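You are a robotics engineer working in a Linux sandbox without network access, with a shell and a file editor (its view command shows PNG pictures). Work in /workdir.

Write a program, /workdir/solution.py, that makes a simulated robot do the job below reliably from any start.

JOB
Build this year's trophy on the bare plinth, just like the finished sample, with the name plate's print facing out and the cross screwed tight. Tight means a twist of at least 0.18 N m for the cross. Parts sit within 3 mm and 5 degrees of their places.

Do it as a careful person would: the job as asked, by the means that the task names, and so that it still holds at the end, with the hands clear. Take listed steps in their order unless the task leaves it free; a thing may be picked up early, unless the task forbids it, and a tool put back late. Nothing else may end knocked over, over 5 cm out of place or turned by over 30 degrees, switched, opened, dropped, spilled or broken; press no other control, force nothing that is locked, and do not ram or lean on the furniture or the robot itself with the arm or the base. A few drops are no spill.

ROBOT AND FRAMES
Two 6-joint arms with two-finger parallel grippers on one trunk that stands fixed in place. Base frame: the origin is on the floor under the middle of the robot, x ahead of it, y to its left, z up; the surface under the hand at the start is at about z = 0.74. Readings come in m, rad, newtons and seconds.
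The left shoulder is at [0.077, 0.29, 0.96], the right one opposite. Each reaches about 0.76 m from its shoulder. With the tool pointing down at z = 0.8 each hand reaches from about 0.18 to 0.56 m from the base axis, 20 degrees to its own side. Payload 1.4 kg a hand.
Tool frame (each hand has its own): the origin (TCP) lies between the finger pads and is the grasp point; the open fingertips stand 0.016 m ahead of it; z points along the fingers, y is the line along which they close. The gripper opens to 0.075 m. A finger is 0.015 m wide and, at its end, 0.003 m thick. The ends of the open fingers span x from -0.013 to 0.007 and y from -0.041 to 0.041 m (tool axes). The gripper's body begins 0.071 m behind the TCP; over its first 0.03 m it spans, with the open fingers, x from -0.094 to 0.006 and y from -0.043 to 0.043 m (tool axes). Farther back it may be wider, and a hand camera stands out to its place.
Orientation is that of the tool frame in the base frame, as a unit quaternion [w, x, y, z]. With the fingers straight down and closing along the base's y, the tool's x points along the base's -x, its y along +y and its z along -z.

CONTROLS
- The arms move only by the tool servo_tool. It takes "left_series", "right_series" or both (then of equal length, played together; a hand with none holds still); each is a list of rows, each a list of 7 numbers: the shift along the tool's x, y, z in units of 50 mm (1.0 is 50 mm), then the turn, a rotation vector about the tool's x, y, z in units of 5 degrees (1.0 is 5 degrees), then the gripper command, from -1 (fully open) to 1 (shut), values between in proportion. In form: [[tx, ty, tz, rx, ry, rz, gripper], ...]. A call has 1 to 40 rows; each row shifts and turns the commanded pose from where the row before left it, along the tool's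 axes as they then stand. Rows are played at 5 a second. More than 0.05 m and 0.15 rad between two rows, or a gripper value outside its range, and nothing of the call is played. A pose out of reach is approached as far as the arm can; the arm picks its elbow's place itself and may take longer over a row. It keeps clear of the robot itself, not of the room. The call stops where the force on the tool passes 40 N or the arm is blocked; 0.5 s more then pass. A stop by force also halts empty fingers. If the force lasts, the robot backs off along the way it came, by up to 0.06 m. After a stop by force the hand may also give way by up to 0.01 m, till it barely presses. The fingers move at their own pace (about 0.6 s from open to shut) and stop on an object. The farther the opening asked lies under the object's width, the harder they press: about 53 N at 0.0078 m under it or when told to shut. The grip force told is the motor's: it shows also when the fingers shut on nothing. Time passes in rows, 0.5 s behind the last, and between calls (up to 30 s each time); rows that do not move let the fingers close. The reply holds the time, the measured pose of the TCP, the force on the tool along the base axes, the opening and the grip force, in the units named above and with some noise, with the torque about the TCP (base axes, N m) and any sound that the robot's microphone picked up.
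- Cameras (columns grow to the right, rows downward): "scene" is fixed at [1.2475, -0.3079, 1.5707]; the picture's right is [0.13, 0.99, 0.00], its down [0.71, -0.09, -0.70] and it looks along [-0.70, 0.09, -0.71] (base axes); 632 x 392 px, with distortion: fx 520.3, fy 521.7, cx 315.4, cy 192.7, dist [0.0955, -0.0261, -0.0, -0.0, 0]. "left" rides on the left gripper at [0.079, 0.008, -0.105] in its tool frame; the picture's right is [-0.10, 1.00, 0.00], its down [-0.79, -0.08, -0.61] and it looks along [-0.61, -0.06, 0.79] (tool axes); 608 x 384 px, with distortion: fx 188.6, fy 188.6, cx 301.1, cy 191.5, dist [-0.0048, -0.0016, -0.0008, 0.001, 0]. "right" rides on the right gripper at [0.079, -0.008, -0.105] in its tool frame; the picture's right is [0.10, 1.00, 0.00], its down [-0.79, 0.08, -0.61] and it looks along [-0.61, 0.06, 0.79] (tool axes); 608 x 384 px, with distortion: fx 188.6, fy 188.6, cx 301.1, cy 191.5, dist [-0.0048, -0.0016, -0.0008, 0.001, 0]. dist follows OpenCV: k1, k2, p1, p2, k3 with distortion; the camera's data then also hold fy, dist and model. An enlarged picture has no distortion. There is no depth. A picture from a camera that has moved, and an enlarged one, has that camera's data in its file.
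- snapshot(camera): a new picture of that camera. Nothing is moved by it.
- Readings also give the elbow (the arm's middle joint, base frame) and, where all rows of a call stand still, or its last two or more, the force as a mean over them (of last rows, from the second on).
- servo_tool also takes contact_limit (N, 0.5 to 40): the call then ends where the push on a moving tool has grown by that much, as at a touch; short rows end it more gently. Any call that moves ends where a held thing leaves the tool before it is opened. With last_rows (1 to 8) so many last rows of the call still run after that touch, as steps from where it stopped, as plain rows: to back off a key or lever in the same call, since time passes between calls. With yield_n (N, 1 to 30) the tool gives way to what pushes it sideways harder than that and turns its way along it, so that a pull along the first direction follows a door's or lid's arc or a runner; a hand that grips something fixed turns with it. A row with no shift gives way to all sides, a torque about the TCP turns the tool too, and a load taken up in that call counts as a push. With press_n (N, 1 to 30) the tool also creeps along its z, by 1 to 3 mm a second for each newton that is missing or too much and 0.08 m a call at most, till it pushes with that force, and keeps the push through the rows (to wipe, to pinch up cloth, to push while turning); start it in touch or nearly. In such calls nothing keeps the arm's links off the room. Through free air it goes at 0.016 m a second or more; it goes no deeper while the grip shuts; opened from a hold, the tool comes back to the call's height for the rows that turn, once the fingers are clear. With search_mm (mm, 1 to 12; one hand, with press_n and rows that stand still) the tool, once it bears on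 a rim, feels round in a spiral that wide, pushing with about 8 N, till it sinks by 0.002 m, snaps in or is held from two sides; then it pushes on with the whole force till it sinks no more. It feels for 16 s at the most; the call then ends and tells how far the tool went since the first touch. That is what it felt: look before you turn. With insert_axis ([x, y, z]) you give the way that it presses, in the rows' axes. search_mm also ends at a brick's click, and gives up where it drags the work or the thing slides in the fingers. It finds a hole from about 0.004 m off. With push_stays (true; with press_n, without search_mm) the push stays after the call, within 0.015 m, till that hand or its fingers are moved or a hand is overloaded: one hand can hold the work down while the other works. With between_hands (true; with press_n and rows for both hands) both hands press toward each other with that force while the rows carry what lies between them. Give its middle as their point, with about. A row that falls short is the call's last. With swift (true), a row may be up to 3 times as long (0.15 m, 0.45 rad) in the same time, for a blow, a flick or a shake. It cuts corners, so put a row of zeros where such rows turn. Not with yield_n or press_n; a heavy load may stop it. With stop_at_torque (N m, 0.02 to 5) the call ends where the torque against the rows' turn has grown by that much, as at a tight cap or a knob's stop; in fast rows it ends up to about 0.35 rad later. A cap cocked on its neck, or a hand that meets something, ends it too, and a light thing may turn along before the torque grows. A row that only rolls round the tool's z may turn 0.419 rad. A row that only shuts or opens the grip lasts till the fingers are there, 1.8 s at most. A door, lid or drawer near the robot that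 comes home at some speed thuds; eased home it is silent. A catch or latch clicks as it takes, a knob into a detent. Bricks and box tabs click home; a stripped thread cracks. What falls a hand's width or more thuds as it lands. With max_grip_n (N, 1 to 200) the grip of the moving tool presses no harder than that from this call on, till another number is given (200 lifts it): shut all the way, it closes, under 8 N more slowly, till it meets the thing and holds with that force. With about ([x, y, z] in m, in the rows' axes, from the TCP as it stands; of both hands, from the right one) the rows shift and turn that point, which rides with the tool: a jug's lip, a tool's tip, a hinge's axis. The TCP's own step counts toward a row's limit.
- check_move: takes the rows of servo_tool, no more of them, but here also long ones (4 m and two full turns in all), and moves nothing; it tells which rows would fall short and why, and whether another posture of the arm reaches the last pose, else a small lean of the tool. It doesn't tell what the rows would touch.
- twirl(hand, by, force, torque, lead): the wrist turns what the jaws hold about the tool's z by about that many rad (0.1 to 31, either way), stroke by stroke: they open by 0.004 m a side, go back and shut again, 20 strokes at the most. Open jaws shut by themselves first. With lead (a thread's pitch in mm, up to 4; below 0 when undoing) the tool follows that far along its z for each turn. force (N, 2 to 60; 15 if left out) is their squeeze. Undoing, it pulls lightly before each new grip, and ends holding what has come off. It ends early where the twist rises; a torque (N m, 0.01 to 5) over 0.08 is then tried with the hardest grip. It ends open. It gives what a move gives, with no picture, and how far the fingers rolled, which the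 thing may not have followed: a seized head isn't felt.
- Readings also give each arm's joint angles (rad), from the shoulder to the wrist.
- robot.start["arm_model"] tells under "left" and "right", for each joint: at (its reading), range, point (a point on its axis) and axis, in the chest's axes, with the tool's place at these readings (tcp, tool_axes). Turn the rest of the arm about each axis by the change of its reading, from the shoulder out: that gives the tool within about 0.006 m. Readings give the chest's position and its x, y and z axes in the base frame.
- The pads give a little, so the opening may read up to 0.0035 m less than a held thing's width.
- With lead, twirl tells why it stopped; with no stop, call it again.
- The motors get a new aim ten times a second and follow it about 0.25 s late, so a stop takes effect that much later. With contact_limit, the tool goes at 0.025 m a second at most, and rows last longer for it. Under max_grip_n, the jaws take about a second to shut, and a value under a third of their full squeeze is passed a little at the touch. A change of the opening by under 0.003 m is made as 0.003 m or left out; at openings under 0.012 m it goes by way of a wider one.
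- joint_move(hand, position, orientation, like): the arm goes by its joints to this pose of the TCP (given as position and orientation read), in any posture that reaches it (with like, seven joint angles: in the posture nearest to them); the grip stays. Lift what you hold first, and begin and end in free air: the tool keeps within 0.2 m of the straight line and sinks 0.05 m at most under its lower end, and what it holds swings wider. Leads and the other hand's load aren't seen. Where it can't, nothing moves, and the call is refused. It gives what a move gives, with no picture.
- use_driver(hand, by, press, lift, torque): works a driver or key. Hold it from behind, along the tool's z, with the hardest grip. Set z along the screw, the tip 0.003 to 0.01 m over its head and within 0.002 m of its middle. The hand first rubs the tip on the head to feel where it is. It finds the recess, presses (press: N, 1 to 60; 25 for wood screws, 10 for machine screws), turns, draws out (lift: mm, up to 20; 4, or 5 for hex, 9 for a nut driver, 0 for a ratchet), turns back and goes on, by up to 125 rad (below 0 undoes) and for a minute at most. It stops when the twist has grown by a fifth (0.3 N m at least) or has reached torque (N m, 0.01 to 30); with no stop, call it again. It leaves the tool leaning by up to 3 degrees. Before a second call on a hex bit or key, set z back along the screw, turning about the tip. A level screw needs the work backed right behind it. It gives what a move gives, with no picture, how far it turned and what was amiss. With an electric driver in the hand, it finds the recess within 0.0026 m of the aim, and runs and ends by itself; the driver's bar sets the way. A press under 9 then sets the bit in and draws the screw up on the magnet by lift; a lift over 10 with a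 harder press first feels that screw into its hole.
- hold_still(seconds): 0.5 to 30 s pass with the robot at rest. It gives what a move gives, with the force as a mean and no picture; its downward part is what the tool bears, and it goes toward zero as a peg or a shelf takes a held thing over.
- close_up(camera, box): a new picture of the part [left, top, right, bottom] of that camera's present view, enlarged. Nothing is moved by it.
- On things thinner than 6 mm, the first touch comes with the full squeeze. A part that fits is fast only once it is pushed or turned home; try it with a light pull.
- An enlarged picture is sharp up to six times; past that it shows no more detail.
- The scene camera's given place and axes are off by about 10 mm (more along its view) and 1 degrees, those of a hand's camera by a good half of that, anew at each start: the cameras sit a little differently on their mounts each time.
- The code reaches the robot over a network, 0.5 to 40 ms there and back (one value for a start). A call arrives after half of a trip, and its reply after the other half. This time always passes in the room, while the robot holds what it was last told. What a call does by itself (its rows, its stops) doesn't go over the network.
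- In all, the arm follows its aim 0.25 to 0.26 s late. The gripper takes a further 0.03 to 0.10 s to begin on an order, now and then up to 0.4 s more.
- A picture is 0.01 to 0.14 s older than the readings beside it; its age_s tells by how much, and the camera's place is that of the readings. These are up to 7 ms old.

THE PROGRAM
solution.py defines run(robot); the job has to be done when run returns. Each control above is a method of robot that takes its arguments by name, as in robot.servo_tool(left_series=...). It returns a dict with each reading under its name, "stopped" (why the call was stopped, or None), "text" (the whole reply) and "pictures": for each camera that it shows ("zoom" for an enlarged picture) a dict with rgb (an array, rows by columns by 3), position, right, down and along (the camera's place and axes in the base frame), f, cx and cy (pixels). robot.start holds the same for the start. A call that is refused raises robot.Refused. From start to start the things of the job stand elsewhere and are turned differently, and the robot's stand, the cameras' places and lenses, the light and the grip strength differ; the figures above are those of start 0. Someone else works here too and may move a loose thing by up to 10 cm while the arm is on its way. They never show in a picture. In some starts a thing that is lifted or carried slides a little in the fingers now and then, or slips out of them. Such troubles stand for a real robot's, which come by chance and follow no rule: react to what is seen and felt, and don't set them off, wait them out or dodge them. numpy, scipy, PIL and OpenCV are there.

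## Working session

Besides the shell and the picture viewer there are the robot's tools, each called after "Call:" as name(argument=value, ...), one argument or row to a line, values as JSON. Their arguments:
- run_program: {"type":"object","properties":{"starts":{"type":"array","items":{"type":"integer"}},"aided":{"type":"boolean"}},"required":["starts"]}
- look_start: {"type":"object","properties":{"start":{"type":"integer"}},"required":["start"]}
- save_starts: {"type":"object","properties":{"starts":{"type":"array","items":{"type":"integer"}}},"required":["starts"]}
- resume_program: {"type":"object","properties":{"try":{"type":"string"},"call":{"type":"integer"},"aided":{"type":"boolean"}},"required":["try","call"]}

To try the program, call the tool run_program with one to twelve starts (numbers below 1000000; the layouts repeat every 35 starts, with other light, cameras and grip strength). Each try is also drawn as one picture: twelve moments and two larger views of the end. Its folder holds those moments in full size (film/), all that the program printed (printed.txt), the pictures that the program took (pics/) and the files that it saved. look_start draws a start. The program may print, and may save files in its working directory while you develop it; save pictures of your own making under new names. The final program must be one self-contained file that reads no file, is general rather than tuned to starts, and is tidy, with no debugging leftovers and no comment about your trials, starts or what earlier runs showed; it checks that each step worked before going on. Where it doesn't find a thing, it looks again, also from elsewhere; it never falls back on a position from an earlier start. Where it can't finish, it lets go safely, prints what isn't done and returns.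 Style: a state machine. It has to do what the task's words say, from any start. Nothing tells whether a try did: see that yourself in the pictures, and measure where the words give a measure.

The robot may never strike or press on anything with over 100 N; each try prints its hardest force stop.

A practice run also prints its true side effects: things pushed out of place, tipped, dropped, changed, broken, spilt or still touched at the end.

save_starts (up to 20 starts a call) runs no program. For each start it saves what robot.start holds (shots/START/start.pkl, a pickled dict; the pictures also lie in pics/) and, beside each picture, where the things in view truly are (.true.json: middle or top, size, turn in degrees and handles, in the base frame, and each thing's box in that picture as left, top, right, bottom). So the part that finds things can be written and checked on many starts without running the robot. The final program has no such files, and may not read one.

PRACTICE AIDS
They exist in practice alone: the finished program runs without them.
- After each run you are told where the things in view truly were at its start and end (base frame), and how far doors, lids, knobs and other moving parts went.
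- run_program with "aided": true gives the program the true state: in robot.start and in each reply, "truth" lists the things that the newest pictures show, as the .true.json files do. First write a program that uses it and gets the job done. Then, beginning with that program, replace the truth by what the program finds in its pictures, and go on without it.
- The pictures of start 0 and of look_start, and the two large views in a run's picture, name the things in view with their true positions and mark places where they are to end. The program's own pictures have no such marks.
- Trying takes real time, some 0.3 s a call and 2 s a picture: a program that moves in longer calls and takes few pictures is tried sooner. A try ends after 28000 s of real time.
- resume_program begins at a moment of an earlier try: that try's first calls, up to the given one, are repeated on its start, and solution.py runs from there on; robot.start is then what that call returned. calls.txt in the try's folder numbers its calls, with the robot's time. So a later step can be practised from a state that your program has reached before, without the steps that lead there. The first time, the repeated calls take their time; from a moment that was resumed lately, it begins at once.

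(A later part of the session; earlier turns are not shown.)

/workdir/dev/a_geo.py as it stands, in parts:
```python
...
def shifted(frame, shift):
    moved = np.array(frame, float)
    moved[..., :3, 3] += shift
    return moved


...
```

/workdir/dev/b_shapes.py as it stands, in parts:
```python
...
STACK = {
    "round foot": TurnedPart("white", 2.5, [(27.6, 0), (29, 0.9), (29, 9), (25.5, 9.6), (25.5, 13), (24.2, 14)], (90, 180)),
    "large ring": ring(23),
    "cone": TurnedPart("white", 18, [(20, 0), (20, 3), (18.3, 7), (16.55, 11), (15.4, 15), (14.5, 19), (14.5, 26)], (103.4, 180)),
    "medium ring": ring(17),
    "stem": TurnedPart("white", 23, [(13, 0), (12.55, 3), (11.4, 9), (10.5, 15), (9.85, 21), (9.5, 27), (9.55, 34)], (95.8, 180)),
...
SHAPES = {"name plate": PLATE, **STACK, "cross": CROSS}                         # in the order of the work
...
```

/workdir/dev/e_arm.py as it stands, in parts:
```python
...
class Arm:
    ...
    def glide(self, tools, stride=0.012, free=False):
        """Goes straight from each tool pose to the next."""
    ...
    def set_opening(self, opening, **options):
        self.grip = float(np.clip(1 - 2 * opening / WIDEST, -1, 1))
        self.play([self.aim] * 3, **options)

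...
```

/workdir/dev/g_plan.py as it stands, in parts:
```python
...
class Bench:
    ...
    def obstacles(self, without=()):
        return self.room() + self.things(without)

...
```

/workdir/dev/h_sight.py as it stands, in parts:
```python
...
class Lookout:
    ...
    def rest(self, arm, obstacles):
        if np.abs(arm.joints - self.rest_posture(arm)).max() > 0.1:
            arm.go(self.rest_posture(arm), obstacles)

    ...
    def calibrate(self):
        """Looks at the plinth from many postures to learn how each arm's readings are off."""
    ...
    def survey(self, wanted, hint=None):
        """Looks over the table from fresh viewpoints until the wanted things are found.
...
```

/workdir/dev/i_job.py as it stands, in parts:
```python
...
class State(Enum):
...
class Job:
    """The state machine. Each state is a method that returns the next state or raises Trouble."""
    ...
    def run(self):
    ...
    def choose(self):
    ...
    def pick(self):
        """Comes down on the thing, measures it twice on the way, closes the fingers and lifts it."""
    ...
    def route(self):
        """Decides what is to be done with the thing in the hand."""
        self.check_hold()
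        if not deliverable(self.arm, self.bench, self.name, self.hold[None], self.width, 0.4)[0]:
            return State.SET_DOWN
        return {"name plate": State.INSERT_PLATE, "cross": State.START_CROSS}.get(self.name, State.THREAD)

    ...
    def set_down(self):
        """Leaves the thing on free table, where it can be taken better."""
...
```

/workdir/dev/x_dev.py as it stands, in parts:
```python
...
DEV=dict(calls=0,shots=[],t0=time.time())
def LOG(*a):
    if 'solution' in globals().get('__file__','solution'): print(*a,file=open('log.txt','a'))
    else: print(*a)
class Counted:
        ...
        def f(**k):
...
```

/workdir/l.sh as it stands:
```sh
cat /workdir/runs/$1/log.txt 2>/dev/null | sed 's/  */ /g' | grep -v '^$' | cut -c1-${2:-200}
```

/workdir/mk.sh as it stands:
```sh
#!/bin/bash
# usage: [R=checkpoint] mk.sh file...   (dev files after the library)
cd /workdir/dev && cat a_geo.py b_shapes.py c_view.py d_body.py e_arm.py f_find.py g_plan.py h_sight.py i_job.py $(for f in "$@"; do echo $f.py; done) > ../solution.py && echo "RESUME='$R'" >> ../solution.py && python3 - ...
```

Call:
run_program(
  starts=[1,14,15,17,36,49,50,52,53,29],
)

```text
start 1: the program ran to its end; ended at 194 s after 150 calls; force stops 0; side effects: none; picture: runs/048_start1/film.png
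truly, at the start (base frame, m): round foot middle [0.336, -0.229, 0.747], turned 10.0 degrees; large ring middle [0.239, -0.11, 0.745], turned -56.0 degrees; cone middle [0.274, 0.227, 0.753], turned 137.0 degrees; medium ring middle [0.553, -0.033, 0.745], turned 83.0 degrees; stem middle [0.251, 0.115, 0.757], turned 72.0 degrees; small ring middle [0.399, 0.208, 0.745], turned -176.0 degrees; collar middle [0.532, 0.142, 0.747], turned 3.0 degrees; neck middle [0.449, -0.253, 0.747], turned -14.0 degrees; crown middle [0.468, 0.121, 0.756], turned 98.0 degrees; name plate middle [0.534, -0.293, 0.76], turned -98.0 degrees; cross middle [0.262, -0.228, 0.748], turned 128.0 degrees; bare plinth middle [0.37, -0.01, 0.84], turned -90.0 degrees; plate holder middle [0.534, -0.293, 0.746], turned -98.0 degrees; sample sign middle [0.603, 0.28, 0.76], turned -90.0 degrees; finished trophy middle [0.676, 0.052, 0.857], turned -122.0 degrees
truly, at the end (base frame, m): round foot middle [0.336, -0.229, 0.747], turned 10.0 degrees; large ring middle [0.239, -0.11, 0.745], turned -56.0 degrees; cone middle [0.274, 0.227, 0.753], turned 137.0 degrees; medium ring middle [0.553, -0.033, 0.745], turned 83.0 degrees; stem middle [0.251, 0.115, 0.757], turned 72.0 degrees; small ring middle [0.399, 0.208, 0.745], turned -176.0 degrees; collar middle [0.532, 0.142, 0.747], turned 3.0 degrees; neck middle [0.449, -0.253, 0.747], turned -14.0 degrees; crown middle [0.468, 0.121, 0.756], turned 98.0 degrees; name plate middle [0.318, -0.01, 0.778], turned -90.0 degrees; cross middle [0.262, -0.228, 0.748], turned 128.0 degrees; bare plinth middle [0.37, -0.01, 0.84], turned -90.0 degrees; plate holder middle [0.535, -0.293, 0.746], turned -98.0 degrees
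picks 1 misses 0 calls 150 ['name plate'] width 0.0022
real time 289

start 14: the program ran to its end; ended at 185 s after 144 calls; force stops 0; side effects: none; picture: runs/048_start14/film.png
truly, at the start (base frame, m): round foot middle [0.539, -0.298, 0.747], turned -144.0 degrees; large ring middle [0.533, -0.069, 0.745], turned -11.0 degrees; cone middle [0.343, 0.098, 0.753], turned -165.0 degrees; medium ring middle [0.302, -0.408, 0.745], turned 32.0 degrees; stem middle [0.215, -0.251, 0.757], turned -154.0 degrees; small ring middle [0.278, 0.061, 0.745], turned -13.0 degrees; collar middle [0.267, 0.133, 0.747], turned 165.0 degrees; neck middle [0.439, -0.191, 0.747], turned -67.0 degrees; crown middle [0.224, -0.047, 0.756], turned 29.0 degrees; name plate middle [0.348, -0.26, 0.76], turned -118.0 degrees; cross middle [0.441, -0.427, 0.748], turned 2.0 degrees; bare plinth middle [0.37, -0.06, 0.84], turned -90.0 degrees; plate holder middle [0.348, -0.26, 0.746], turned -118.0 degrees; sample sign middle [0.603, 0.23, 0.76], turned -90.0 degrees; finished trophy middle [0.671, 0.028, 0.857], turned -74.0 degrees
truly, at the end (base frame, m): round foot middle [0.539, -0.298, 0.747], turned -144.0 degrees; large ring middle [0.533, -0.069, 0.745], turned -11.0 degrees; cone middle [0.343, 0.098, 0.753], turned -165.0 degrees; medium ring middle [0.302, -0.408, 0.745], turned 32.0 degrees; stem middle [0.215, -0.251, 0.757], turned -154.0 degrees; small ring middle [0.278, 0.061, 0.745], turned -13.0 degrees; collar middle [0.267, 0.133, 0.747], turned 165.0 degrees; neck middle [0.439, -0.191, 0.747], turned -67.0 degrees; crown middle [0.224, -0.047, 0.756], turned 29.0 degrees; name plate middle [0.318, -0.06, 0.778], turned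 -90.0 degrees; cross middle [0.441, -0.427, 0.748], turned 2.0 degrees; plate holder middle [0.349, -0.26, 0.746], turned -118.0 degrees; bare plinth middle [0.37, -0.06, 0.84], turned -90.0 degrees
picks 1 misses 0 calls 144 ['name plate'] width 0.0022
real time 257

start 15: the program ran to its end; ended at 190 s after 152 calls; force stops 0; side effects: none; picture: runs/048_start15/film.png
truly, at the start (base frame, m): round foot middle [0.402, -0.38, 0.747], turned -31.0 degrees; large ring middle [0.497, -0.073, 0.745], turned -100.0 degrees; cone middle [0.236, 0.08, 0.753], turned 116.0 degrees; medium ring middle [0.182, -0.044, 0.745], turned -115.0 degrees; stem middle [0.413, -0.194, 0.757], turned 121.0 degrees; small ring middle [0.304, 0.167, 0.745], turned 59.0 degrees; collar middle [0.362, 0.186, 0.747], turned 149.0 degrees; neck middle [0.266, -0.209, 0.747], turned -107.0 degrees; crown middle [0.302, 0.319, 0.756], turned 9.0 degrees; name plate middle [0.522, -0.225, 0.76], turned -64.0 degrees; cross middle [0.325, -0.114, 0.748], turned -94.0 degrees; bare plinth middle [0.37, 0.04, 0.84], turned -90.0 degrees; plate holder middle [0.522, -0.225, 0.746], turned -64.0 degrees; finished trophy middle [0.654, 0.147, 0.857], turned -115.0 degrees; sample sign middle [0.603, 0.33, 0.76], turned -90.0 degrees
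truly, at the end (base frame, m): round foot middle [0.402, -0.38, 0.747], turned -31.0 degrees; large ring middle [0.497, -0.073, 0.745], turned -100.0 degrees; cone middle [0.236, 0.08, 0.753], turned 116.0 degrees; medium ring middle [0.182, -0.044, 0.745], turned -115.0 degrees; stem middle [0.413, -0.194, 0.757], turned 121.0 degrees; small ring middle [0.304, 0.167, 0.745], turned 59.0 degrees; collar middle [0.362, 0.186, 0.747], turned 149.0 degrees; neck middle [0.266, -0.209, 0.747], turned -107.0 degrees; crown middle [0.302, 0.319, 0.756], turned 9.0 degrees; name plate middle [0.318, 0.04, 0.778], turned -90.0 degrees; cross middle [0.325, -0.114, 0.748], turned -94.0 degrees; bare plinth middle [0.37, 0.04, 0.84], turned -90.0 degrees; plate holder middle [0.522, -0.225, 0.746], turned -64.0 degrees; finished trophy middle [0.654, 0.147, 0.857], turned -115.0 degrees; sample sign middle [0.603, 0.33, 0.76], turned -90.0 degrees
picks 1 misses 0 calls 152 ['name plate'] width 0.0692
real time 278

start 17: the program ran to its end; ended at 205 s after 164 calls; force stops 0; side effects: none; picture: runs/048_start17/film.png
truly, at the start (base frame, m): round foot middle [0.493, -0.231, 0.747], turned -114.0 degrees; large ring middle [0.347, 0.299, 0.745], turned -11.0 degrees; cone middle [0.562, 0.157, 0.753], turned 50.0 degrees; medium ring middle [0.384, -0.144, 0.745], turned -103.0 degrees; stem middle [0.212, -0.336, 0.757], turned -47.0 degrees; small ring middle [0.215, 0.004, 0.745], turned 41.0 degrees; collar middle [0.314, 0.127, 0.747], turned 117.0 degrees; neck middle [0.501, -0.002, 0.747], turned 57.0 degrees; crown middle [0.195, 0.127, 0.756], turned -143.0 degrees; name plate middle [0.35, -0.293, 0.76], turned -90.0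 degrees; cross middle [0.294, -0.207, 0.748], turned -43.0 degrees; bare plinth middle [0.37, -0.01, 0.84], turned -90.0 degrees; plate holder middle [0.35, -0.293, 0.746], turned -90.0 degrees; sample sign middle [0.603, 0.28, 0.76], turned -90.0 degrees
truly, at the end (base frame, m): round foot middle [0.493, -0.231, 0.747], turned -114.0 degrees; large ring middle [0.347, 0.299, 0.745], turned -11.0 degrees; cone middle [0.562, 0.157, 0.753], turned 50.0 degrees; medium ring middle [0.384, -0.144, 0.745], turned -103.0 degrees; stem middle [0.212, -0.336, 0.757], turned -47.0 degrees; small ring middle [0.215, 0.004, 0.745], turned 41.0 degrees; collar middle [0.314, 0.127, 0.747], turned 117.0 degrees; neck middle [0.501, -0.002, 0.747], turned 57.0 degrees; crown middle [0.195, 0.127, 0.756], turned -143.0 degrees; name plate middle [0.318, -0.011, 0.778], turned -90.0 degrees; cross middle [0.294, -0.207, 0.748], turned -43.0 degrees; bare plinth middle [0.37, -0.01, 0.84], turned -90.0 degrees; plate holder middle [0.351, -0.293, 0.746], turned -90.0 degrees; sample sign middle [0.603, 0.28, 0.76], turned -90.0 degrees
picks 1 misses 0 calls 164 ['name plate'] width 0.0023
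real time 304

start 36: the program ran to its end; ended at 200 s after 145 calls; force stops 0; side effects: none; picture: runs/048_start36/film.png
truly, at the start (base frame, m): round foot middle [0.336, -0.229, 0.747], turned 10.0 degrees; large ring middle [0.239, -0.11, 0.745], turned -56.0 degrees; cone middle [0.274, 0.227, 0.753], turned 137.0 degrees; medium ring middle [0.553, -0.033, 0.745], turned 83.0 degrees; stem middle [0.251, 0.116, 0.757], turned 72.0 degrees; small ring middle [0.399, 0.208, 0.745], turned -176.0 degrees; collar middle [0.532, 0.142, 0.747], turned 3.0 degrees; neck middle [0.449, -0.253, 0.747], turned -14.0 degrees; crown middle [0.468, 0.121, 0.756], turned 98.0 degrees; name plate middle [0.534, -0.293, 0.76], turned -98.0 degrees; cross middle [0.262, -0.228, 0.748], turned 128.0 degrees; bare plinth middle [0.37, -0.01, 0.84], turned -90.0 degrees; plate holder middle [0.534, -0.293, 0.746], turned -98.0 degrees; sample sign middle [0.602, 0.28, 0.76], turned -90.0 degrees; finished trophy middle [0.676, 0.053, 0.857], turned -122.0 degrees
truly, at the end (base frame, m): round foot middle [0.336, -0.229, 0.747], turned 10.0 degrees; large ring middle [0.239, -0.11, 0.745], turned -56.0 degrees; cone middle [0.274, 0.227, 0.753], turned 137.0 degrees; medium ring middle [0.553, -0.033, 0.745], turned 83.0 degrees; stem middle [0.251, 0.116, 0.757], turned 72.0 degrees; small ring middle [0.399, 0.208, 0.745], turned -176.0 degrees; collar middle [0.532, 0.142, 0.747], turned 3.0 degrees; neck middle [0.449, -0.253, 0.747], turned -14.0 degrees; crown middle [0.468, 0.121, 0.756], turned 98.0 degrees; name plate middle [0.318, -0.01, 0.778], turned -90.0 degrees; cross middle [0.262, -0.228, 0.748], turned 128.0 degrees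; bare plinth middle [0.37, -0.01, 0.84], turned -90.0 degrees
picks 1 misses 0 calls 145 ['name plate'] width 0.0025
real time 276

start 49: the program ran to its end; ended at 210 s after 160 calls; force stops 0; side effects: none; picture: runs/048_start49/film.png
truly, at the start (base frame, m): round foot middle [0.539, -0.298, 0.747], turned -144.0 degrees; large ring middle [0.533, -0.069, 0.745], turned -11.0 degrees; cone middle [0.343, 0.098, 0.753], turned -165.0 degrees; medium ring middle [0.302, -0.408, 0.745], turned 32.0 degrees; stem middle [0.215, -0.251, 0.757], turned -154.0 degrees; small ring middle [0.278, 0.061, 0.745], turned -13.0 degrees; collar middle [0.267, 0.133, 0.747], turned 165.0 degrees; neck middle [0.439, -0.191, 0.747], turned -67.0 degrees; crown middle [0.224, -0.047, 0.756], turned 29.0 degrees; name plate middle [0.348, -0.26, 0.76], turned -118.0 degrees; cross middle [0.441, -0.427, 0.748], turned 2.0 degrees; plate holder middle [0.348, -0.26, 0.746], turned -118.0 degrees; bare plinth middle [0.37, -0.06, 0.84], turned -90.0 degrees; sample sign middle [0.603, 0.23, 0.76], turned -90.0 degrees; finished trophy middle [0.671, 0.028, 0.857], turned -74.0 degrees
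truly, at the end (base frame, m): round foot middle [0.539, -0.298, 0.747], turned -144.0 degrees; large ring middle [0.533, -0.069, 0.745], turned -11.0 degrees; cone middle [0.343, 0.098, 0.753], turned -165.0 degrees; medium ring middle [0.302, -0.408, 0.745], turned 32.0 degrees; stem middle [0.215, -0.251, 0.757], turned -154.0 degrees; small ring middle [0.278, 0.061, 0.745], turned -13.0 degrees; collar middle [0.267, 0.133, 0.747], turned 165.0 degrees; neck middle [0.439, -0.191, 0.747], turned -67.0 degrees; crown middle [0.224, -0.047, 0.756], turned 29.0 degrees; name plate middle [0.318, -0.06, 0.778], turned -90.0 degrees; cross middle [0.441, -0.427, 0.748], turned 2.0 degrees; bare plinth middle [0.37, -0.06, 0.84], turned -90.0 degrees; plate holder middle [0.349, -0.26, 0.746], turned -118.0 degrees
picks 1 misses 0 calls 160 ['name plate'] width 0.0023
real time 298

start 50: the program ran to its end; ended at 212 s after 168 calls; force stops 0; side effects: none; picture: runs/048_start50/film.png
truly, at the start (base frame, m): round foot middle [0.402, -0.38, 0.747], turned -31.0 degrees; large ring middle [0.497, -0.073, 0.745], turned -100.0 degrees; cone middle [0.236, 0.08, 0.753], turned 116.0 degrees; medium ring middle [0.182, -0.044, 0.745], turned -115.0 degrees; stem middle [0.413, -0.194, 0.757], turned 121.0 degrees; small ring middle [0.304, 0.167, 0.745], turned 59.0 degrees; collar middle [0.362, 0.186, 0.747], turned 149.0 degrees; neck middle [0.266, -0.209, 0.747], turned -107.0 degrees; crown middle [0.302, 0.319, 0.756], turned 9.0 degrees; name plate middle [0.522, -0.225, 0.76], turned -64.0 degrees; cross middle [0.325, -0.114, 0.748], turned -94.0 degrees; bare plinth middle [0.37, 0.04, 0.84], turned -90.0 degrees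; plate holder middle [0.522, -0.225, 0.746], turned -64.0 degrees; finished trophy middle [0.654, 0.147, 0.857], turned -115.0 degrees; sample sign middle [0.603, 0.33, 0.76], turned -90.0 degrees
truly, at the end (base frame, m): round foot middle [0.402, -0.38, 0.747], turned -31.0 degrees; large ring middle [0.497, -0.073, 0.745], turned -100.0 degrees; cone middle [0.236, 0.08, 0.753], turned 116.0 degrees; medium ring middle [0.182, -0.044, 0.745], turned -115.0 degrees; stem middle [0.413, -0.194, 0.757], turned 121.0 degrees; small ring middle [0.304, 0.167, 0.745], turned 59.0 degrees; collar middle [0.362, 0.186, 0.747], turned 149.0 degrees; neck middle [0.266, -0.209, 0.747], turned -107.0 degrees; crown middle [0.302, 0.319, 0.756], turned 9.0 degrees; name plate middle [0.318, 0.04, 0.778], turned -90.0 degrees; cross middle [0.325, -0.114, 0.748], turned -94.0 degrees; bare plinth middle [0.37, 0.04, 0.84], turned -90.0 degrees; plate holder middle [0.522, -0.225, 0.746], turned -64.0 degrees; finished trophy middle [0.654, 0.147, 0.857], turned -115.0 degrees; sample sign middle [0.603, 0.33, 0.76], turned -90.0 degrees
picks 1 misses 0 calls 168 ['name plate'] width 0.0691
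real time 302

start 52: the program ran to its end; ended at 203 s after 156 calls; force stops 0; side effects: none; picture: runs/048_start52/film.png
truly, at the start (base frame, m): round foot middle [0.493, -0.231, 0.747], turned -114.0 degrees; large ring middle [0.347, 0.299, 0.745], turned -11.0 degrees; cone middle [0.562, 0.157, 0.753], turned 50.0 degrees; medium ring middle [0.384, -0.144, 0.745], turned -103.0 degrees; stem middle [0.212, -0.336, 0.757], turned -47.0 degrees; small ring middle [0.215, 0.004, 0.745], turned 41.0 degrees; collar middle [0.314, 0.127, 0.747], turned 117.0 degrees; neck middle [0.501, -0.002, 0.747], turned 57.0 degrees; crown middle [0.195, 0.127, 0.756], turned -143.0 degrees; name plate middle [0.35, -0.293, 0.76], turned -90.0 degrees; cross middle [0.294, -0.207, 0.748], turned -43.0 degrees; bare plinth middle [0.37, -0.01, 0.84], turned -90.0 degrees; plate holder middle [0.35, -0.293, 0.746], turned -90.0 degrees; sample sign middle [0.603, 0.28, 0.76], turned -90.0 degrees
truly, at the end (base frame, m): round foot middle [0.493, -0.231, 0.747], turned -114.0 degrees; large ring middle [0.347, 0.299, 0.745], turned -11.0 degrees; cone middle [0.562, 0.157, 0.753], turned 50.0 degrees; medium ring middle [0.384, -0.144, 0.745], turned -103.0 degrees; stem middle [0.212, -0.336, 0.757], turned -47.0 degrees; small ring middle [0.215, 0.004, 0.745], turned 41.0 degrees; collar middle [0.314, 0.127, 0.747], turned 117.0 degrees; neck middle [0.501, -0.002, 0.747], turned 57.0 degrees; crown middle [0.195, 0.127, 0.756], turned -143.0 degrees; name plate middle [0.318, -0.011, 0.778], turned -90.0 degrees; cross middle [0.294, -0.207, 0.748], turned -43.0 degrees; bare plinth middle [0.37, -0.01, 0.84], turned -90.0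 degrees; plate holder middle [0.351, -0.293, 0.746], turned -90.0 degrees; sample sign middle [0.603, 0.28, 0.76], turned -90.0 degrees
picks 1 misses 0 calls 156 ['name plate'] width 0.0024
real time 276

start 53: the program ran to its end; ended at 179 s after 138 calls; force stops 0; side effects: none; picture: runs/048_start53/film.png
truly, at the start (base frame, m): round foot middle [0.589, -0.28, 0.747], turned -117.0 degrees; large ring middle [0.395, -0.032, 0.745], turned 92.0 degrees; cone middle [0.444, 0.12, 0.753], turned 65.0 degrees; medium ring middle [0.475, -0.22, 0.745], turned -11.0 degrees; stem middle [0.684, -0.254, 0.757], turned 80.0 degrees; small ring middle [0.371, 0.027, 0.745], turned 153.0 degrees; collar middle [0.514, 0.164, 0.747], turned 65.0 degrees; neck middle [0.328, -0.026, 0.747], turned 88.0 degrees; crown middle [0.589, 0.022, 0.756], turned -54.0 degrees; name plate middle [0.544, -0.466, 0.76], turned -58.0 degrees; cross middle [0.367, -0.466, 0.748], turned -13.0 degrees; plate holder middle [0.544, -0.466, 0.746], turned -58.0 degrees
truly, at the end (base frame, m): round foot middle [0.589, -0.28, 0.747], turned -117.0 degrees; large ring middle [0.395, -0.032, 0.745], turned 92.0 degrees; cone middle [0.444, 0.12, 0.753], turned 65.0 degrees; medium ring middle [0.475, -0.22, 0.745], turned -11.0 degrees; stem middle [0.684, -0.254, 0.757], turned 80.0 degrees; small ring middle [0.371, 0.027, 0.745], turned 153.0 degrees; collar middle [0.514, 0.164, 0.747], turned 65.0 degrees; neck middle [0.328, -0.026, 0.747], turned 88.0 degrees; crown middle [0.589, 0.022, 0.756], turned -54.0 degrees; name plate middle [0.468, -0.11, 0.778], turned -90.0 degrees; bare plinth middle [0.52, -0.11, 0.84], turned -90.0 degrees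; finished trophy middle [0.756, -0.044, 0.857], turned -62.0 degrees; plate holder middle [0.544, -0.466, 0.746], turned -58.0 degrees; sample sign middle [0.753, 0.18, 0.76], turned -90.0 degrees
picks 1 misses 0 calls 138 ['name plate'] width 0.0693
real time 266

start 29: the program ran to its end; ended at 233 s after 187 calls; force stops 0; side effects: none; picture: runs/048_start29/film.png
truly, at the start (base frame, m): round foot middle [0.407, -0.209, 0.747], turned 3.0 degrees; large ring middle [0.419, 0.069, 0.745], turned -141.0 degrees; cone middle [0.637, 0.189, 0.753], turned 31.0 degrees; medium ring middle [0.358, -0.097, 0.745], turned -48.0 degrees; stem middle [0.544, -0.267, 0.757], turned 7.0 degrees; small ring middle [0.322, 0.092, 0.745], turned -179.0 degrees; collar middle [0.479, 0.185, 0.747], turned 60.0 degrees; neck middle [0.553, -0.448, 0.747], turned -174.0 degrees; crown middle [0.643, -0.04, 0.756], turned -4.0 degrees; name plate middle [0.7, -0.354, 0.76], turned -70.0 degrees; cross middle [0.509, -0.166, 0.748], turned 118.0 degrees; bare plinth middle [0.52, -0.06, 0.84], turned -90.0 degrees
truly, at the end (base frame, m): round foot middle [0.407, -0.209, 0.747], turned 3.0 degrees; large ring middle [0.419, 0.069, 0.745], turned -141.0 degrees; cone middle [0.637, 0.189, 0.753], turned 31.0 degrees; medium ring middle [0.358, -0.097, 0.745], turned -48.0 degrees; stem middle [0.544, -0.267, 0.757], turned 7.0 degrees; small ring middle [0.322, 0.092, 0.745], turned -179.0 degrees; collar middle [0.479, 0.185, 0.747], turned 60.0 degrees; neck middle [0.553, -0.448, 0.747], turned -174.0 degrees; crown middle [0.643, -0.04, 0.756], turned -4.0 degrees; name plate middle [0.468, -0.06, 0.778], turned -90.0 degrees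; cross middle [0.509, -0.166, 0.748], turned 118.0 degrees; bare plinth middle [0.52, -0.06, 0.84], turned -90.0 degrees; plate holder middle [0.7, -0.354, 0.746], turned -70.0 degrees; finished trophy middle [0.853, -0.047, 0.857], turned -98.0 degrees; sample sign middle [0.753, 0.23, 0.76], turned -90.0 degrees
picks 1 misses 2 calls 187 ['name plate'] width 0.0694
real time 341
```

```bash
cd /workdir; sh l.sh 048_start29 140 | grep -A60 "pick name" | head -60; echo; sh l.sh 047_start53 140 | tail -6;  sh l.sh 048_start53 140 | grep -A7 "pick name"; sh l.sh 044_start18 140 | grep -A7 "pick name" | head -9; for s in 1 14 17 36 49 52; do sh l.sh 048_start$s 140 | grep "slot" | tail -2 | tr '\n' ' '; echo; done
```

```text
96[37] pick name plate right 48.00 20.63 3.03 0.07 up [0. 0. 1.] at [ 0.72 -0.35 0.74] pad [-0. 0. 22.94]
103[39] measure name plate 0.84 0.99 [ 0.6 -2.8 -4.2 1. 0.7 -2.4]
106[40] measure name plate 0.82 0.97 [-1.8 0.8 0.2 -0.6 10. -1.9]
108[40] settle 2
109[40] closed 69.40 70.21
111[40] == ROUTE name plate
112[41] measure name plate 0.97 0.91 [ 0.5 -0.1 -1.7 7.5 -11.8 33.3]
112[41] print 6360.47 -1.00 0.32 0.00 0.875048
112[41] == INSERT_PLATE name plate
115[42] measure name plate 0.91 0.93 [ -0.3 0.1 -0. -2.9 -35. -22.8]
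115[42] print 6286.25 -1.00 0.31 0.00 0.994467
116[43] plate 0.98 hold [ 0.1 0. -0.1 -0.1 -3.1 -0.3]
116[43] slot 1.00 miss [ -2. 2.6 39.1 -13.9 -38.5 -13.8]
119[44] plate 0.97 hold [-0.1 -0.1 0.1 -1.1 -6.8 -2.6]
119[44] slot 0.99 miss [ 0.9 -1.5 11.2 -1.3 -11.5 -1.9]
121[44] settle 2
122[45] plate 0.99 hold [ 0.3 0.1 -0.1 1.5 -1.5 3.4]
122[45] slot 0.98 miss [ 1.8 1.9 6. 14.6 -10.9 0.6]
125[46] plate 0.91 hold [ 0.1 -0.1 -0.1 -0.1 1.2 -0.2]
125[46] slot 0.83 miss [-0.4 0.8 -0.9 5.9 5.5 -2.6]
128[47] plate 0.80 hold [ 0.1 -0. -0.1 0.9 1.3 0.7]
128[47] slot 0.80 miss [ 0.7 1.1 -0.9 0.7 -2. 8. ]
131[48] measure name plate 0.93 0.92 [-0.4 -0.1 0.1 -1.2 12.9 -4.6]
131[48] print 6281.58 -1.00 0.30 0.00 0.99407685
132[49] plate 0.96 hold [ 0. 0. -0. -1.5 3. -8.6]
132[49] slot 1.00 miss [ 0.1 0.2 37.5 -5.6 14.1 -3.1]
135[50] plate 0.96 hold [ 0.5 0.2 -0.1 0.7 -4. 3.7]
135[50] slot 0.98 miss [ 0.8 0.3 10.3 0.2 -1.4 5. ]
136[50] settle 1
137[51] plate 1.00 hold [-0.1 -0.2 0. -0.9 -5.9 3.6]
137[51] slot 0.98 miss [ 2.1 1.8 6.4 7.4 -9.8 0.9]
140[52] plate 0.79 hold [-0.4 0. 0. 3. 1.5 0.4]
140[52] slot 0.83 miss [-1.4 0.3 -0.8 -0.5 10.4 -2.7]
143[53] plate 0.79 hold [-0.2 0.1 0.5 5.8 1.9 -0.3]
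143[53] slot 0.79 miss [ 0.9 1. -0.5 1.3 -1.2 3.4]
146[54] measure name plate 0.94 0.93 [-1.4 -0. 0.3 0.2 22.9 -2.7]
146[54] print 6359.29 -1.00 0.31 0.00 0.9975433
147[55] plate 0.97 hold [ 0.1 0. -0.1 -0.4 0.8 -3.2]
147[55] slot 0.99 miss [ 0.3 0.4 37.6 -5.7 19.4 0.9]
150[56] plate 0.98 hold [ 0.3 0. -0.1 0.8 -2.5 5.5]
150[56] slot 0.98 miss [-1.5 -0.6 7.9 -4.4 7.8 8.1]
155[56] settle 5
156[57] plate 0.98 hold [ 0.2 0. -0.1 0.9 2. 0.6]
156[57] slot 0.98 miss [ 2.1 2.3 5.8 11.2 0.2 0.2]
160[57] settle 4
161[58] plate 0.99 hold [ 0.3 -0.1 -0.1 -0. 1.4 1.6]
161[58] slot 0.98 miss [ 3.2 0.5 6.3 1.3 -5.9 -1. ]
166[58] settle 5
167[59] plate 0.97 hold [ 0.1 0.2 -0. 0.6 0.1 1. ]
167[59] slot 0.99 miss [ 2.5 2.6 6. 10.9 -0.8 5. ]
173[59] settle 6
174[60] plate 0.98 hold [-0.1 -0. 0. 1. -0.6 3.5]
174[60] slot 0.98 miss [1.7 2.1 5.5 9.4 1.6 7.7]
175[60] settle 1
176[61] plate 0.99 hold [ 0.1 0. -0. 0. -0.6 0.2]
176[61] slot 0.98 miss [ 2.4 1.1 6. 8. -2.1 -2.1]
179[62] plate 0.83 hold [ 0.2 -0. 0.4 5.2 2. -0.4]
179[62] slot 0.81 miss [ 0.1 -0.2 -0.9 3.8 17. -5.6]
182[63] plate 0.80 hold [ 0.3 -0.1 0.4 5.5 0.7 -0.7]
182[63] slot 0.98 miss [ 0. 0.3 -8.6 -3.9 2.9 3.7]

108[43] survey left [0.4 0.22 1.1 ] 29.15 11 [[0.7438684645531864, 0.18070597627267487]]
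108[43] pick name plate right 39.00 31.28 2.37 0.07 up [0. 0. 1.] at [ 0.52 -0.47 0.74] pad [ 0. 0. 22.92]
115[45] measure name plate 0.89 0.99 [ 0.6 -5.5 2.2 -5.4 -4.3 1.3]
118[46] measure name plate 0.82 0.99 [-0.1 0.1 -0.3 -4.7 5.3 5.4]
119[46] settle 1
120[46] closed 69.10 70.49
96[37] pick name plate right 39.00 31.05 2.37 0.07 up [0. 0. 1.] at [ 0.52 -0.47 0.74] pad [ 0. 0. 22.92]
101[39] measure name plate 0.88 0.99 [-3.5 -3.5 -2.1 3.7 -4.7 2.1]
104[40] measure name plate 0.78 1.00 [ 2.3 -0.7 -1.1 -4.5 5.3 -11.9]
109[40] settle 5
110[40] closed 69.30 70.48
112[40] == ROUTE name plate
113[41] measure name plate 0.92 0.97 [ -1.6 0.2 1.6 2.3 -91.1 10.5]
113[41] print 5899.95 -1.00 0.32 0.00 0.9923779
101[38] pick name plate right 39.00 31.02 2.37 0.07
108[40] measure name plate 0.88 0.99 [-0.1 -3.3 0.8 -0.9 -4.7 5.7]
111[41] measure name plate 0.72 0.99 [ 0.2 -0.1 0.8 -3.1 5.4 2.2]
112[41] settle 1
113[41] closed 69.00 70.34
115[41] == ROUTE name plate
116[42] measure name plate 0.06 0.00 [ 0.2 0. -0.3 -3.9 -5.4 -2.3]
117[43] measure name plate 0.16 0.27 [ 0.3 10.4 -12.7 42.2 -4.3 3.6]
139[53] slot 0.95 miss [-0.5 -0.3 -2.6 -6.7 24.5 1.1] 142[54] slot 0.95 miss [ 0.2 0.8 -10.2 0. 0.3 -2. ] 
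133[51] slot 0.94 miss [ -0.8 -0.2 -1.2 -12.2 21. 2. ] 136[52] slot 0.95 miss [ 0.2 0.7 -10.2 -1.6 6. -5.2] 
153[56] slot 0.97 miss [ -0.8 -0.3 -2. -11.5 12.9 1. ] 156[57] slot 0.98 miss [ 0.3 1. -10.8 -1.9 3.5 0.6] 
134[50] slot 0.98 miss [ 0.5 0.2 -0.3 -7.6 9.4 -1.5] 137[51] slot 0.97 miss [ 1. -0.1 -9.2 -6.7 2.4 -5.8] 
149[55] slot 0.96 miss [ -0.4 -0.3 -0.9 -10.9 10.2 4.9] 152[56] slot 0.96 miss [-0.1 0.5 -8.6 -2.3 3. -2.5] 
145[53] slot 0.92 miss [ 0.6 -0.1 -0.4 -7.1 4.8 -2. ] 148[54] slot 0.92 miss [ 0.2 0.7 -9.1 -0.9 4.3 -1. ] 
```

```bash
cd /workdir && cat > dev/e30.py <<'EOF'
STOP_AFTER=6
def peek(J,n):
    T={t['name']:t for t in J.robot.snapshot(camera='scene').get('truth',())}
    LOG('      truth',[(t['centre'],t['yaw'],t['tilt']) for t in (T.get(n),) if t])
def hook(f):
    def g(J):
        if DEV.get('slip') is None: DEV['ok']=True;return State.DONE
        return f(J)
    return g
Job.thread=hook(Job.thread);Job.start_cross=hook(Job.start_cross)
def main(robot):
    global SHAPES
    J=Job(robot);J.calibrate();B=J.bench;L=J.lookout;L.survey(list(SHAPES));rng=np.random.default_rng(int(B.plinth[0,3]*1e7))
    for n in rng.permutation(list(STACK)+['cross','cross'])[:3]:
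        n=str(n);SHAPES={n:SHAPES[n],**SHAPES};J.name=n;c0=DEV['calls'];J.troubles.clear();J.picks.clear();B.fallen.discard(n)
        try:
            for _ in range(4):
                if J.choose() is State.PICK and J.pick() is State.ROUTE: break
            A=J.arm;s=J.route();u=rng.random();DEV['ok']=False
            if u<.65:
                A.glide([shifted(A.tool,rng.uniform((-.008,-.008,-.03),(.008,.008,.03)))],.004)
                A.set_opening(J.width+.016);A.set_opening(0);J.state=State.ROUTE
            else:
                L.rest(A.other,B.obstacles());DEV['slip']=A.side,rng.uniform(.05,.4),J.width;J.state=s
            LOG('#### drop',n,u);J.run();print('>>',n,'low' if u<.65 else 'carry','OK' if DEV['ok'] else 'FAIL','picks',J.picks[n],'calls',DEV['calls']-c0)
            if J.hold is not None: J.set_down()
        except Trouble as t:
            print('setup trouble',n,t)
            if J.hold is not None: return
EOF
./mk.sh x_truth x_dev e30
```

```text
(no output)
```

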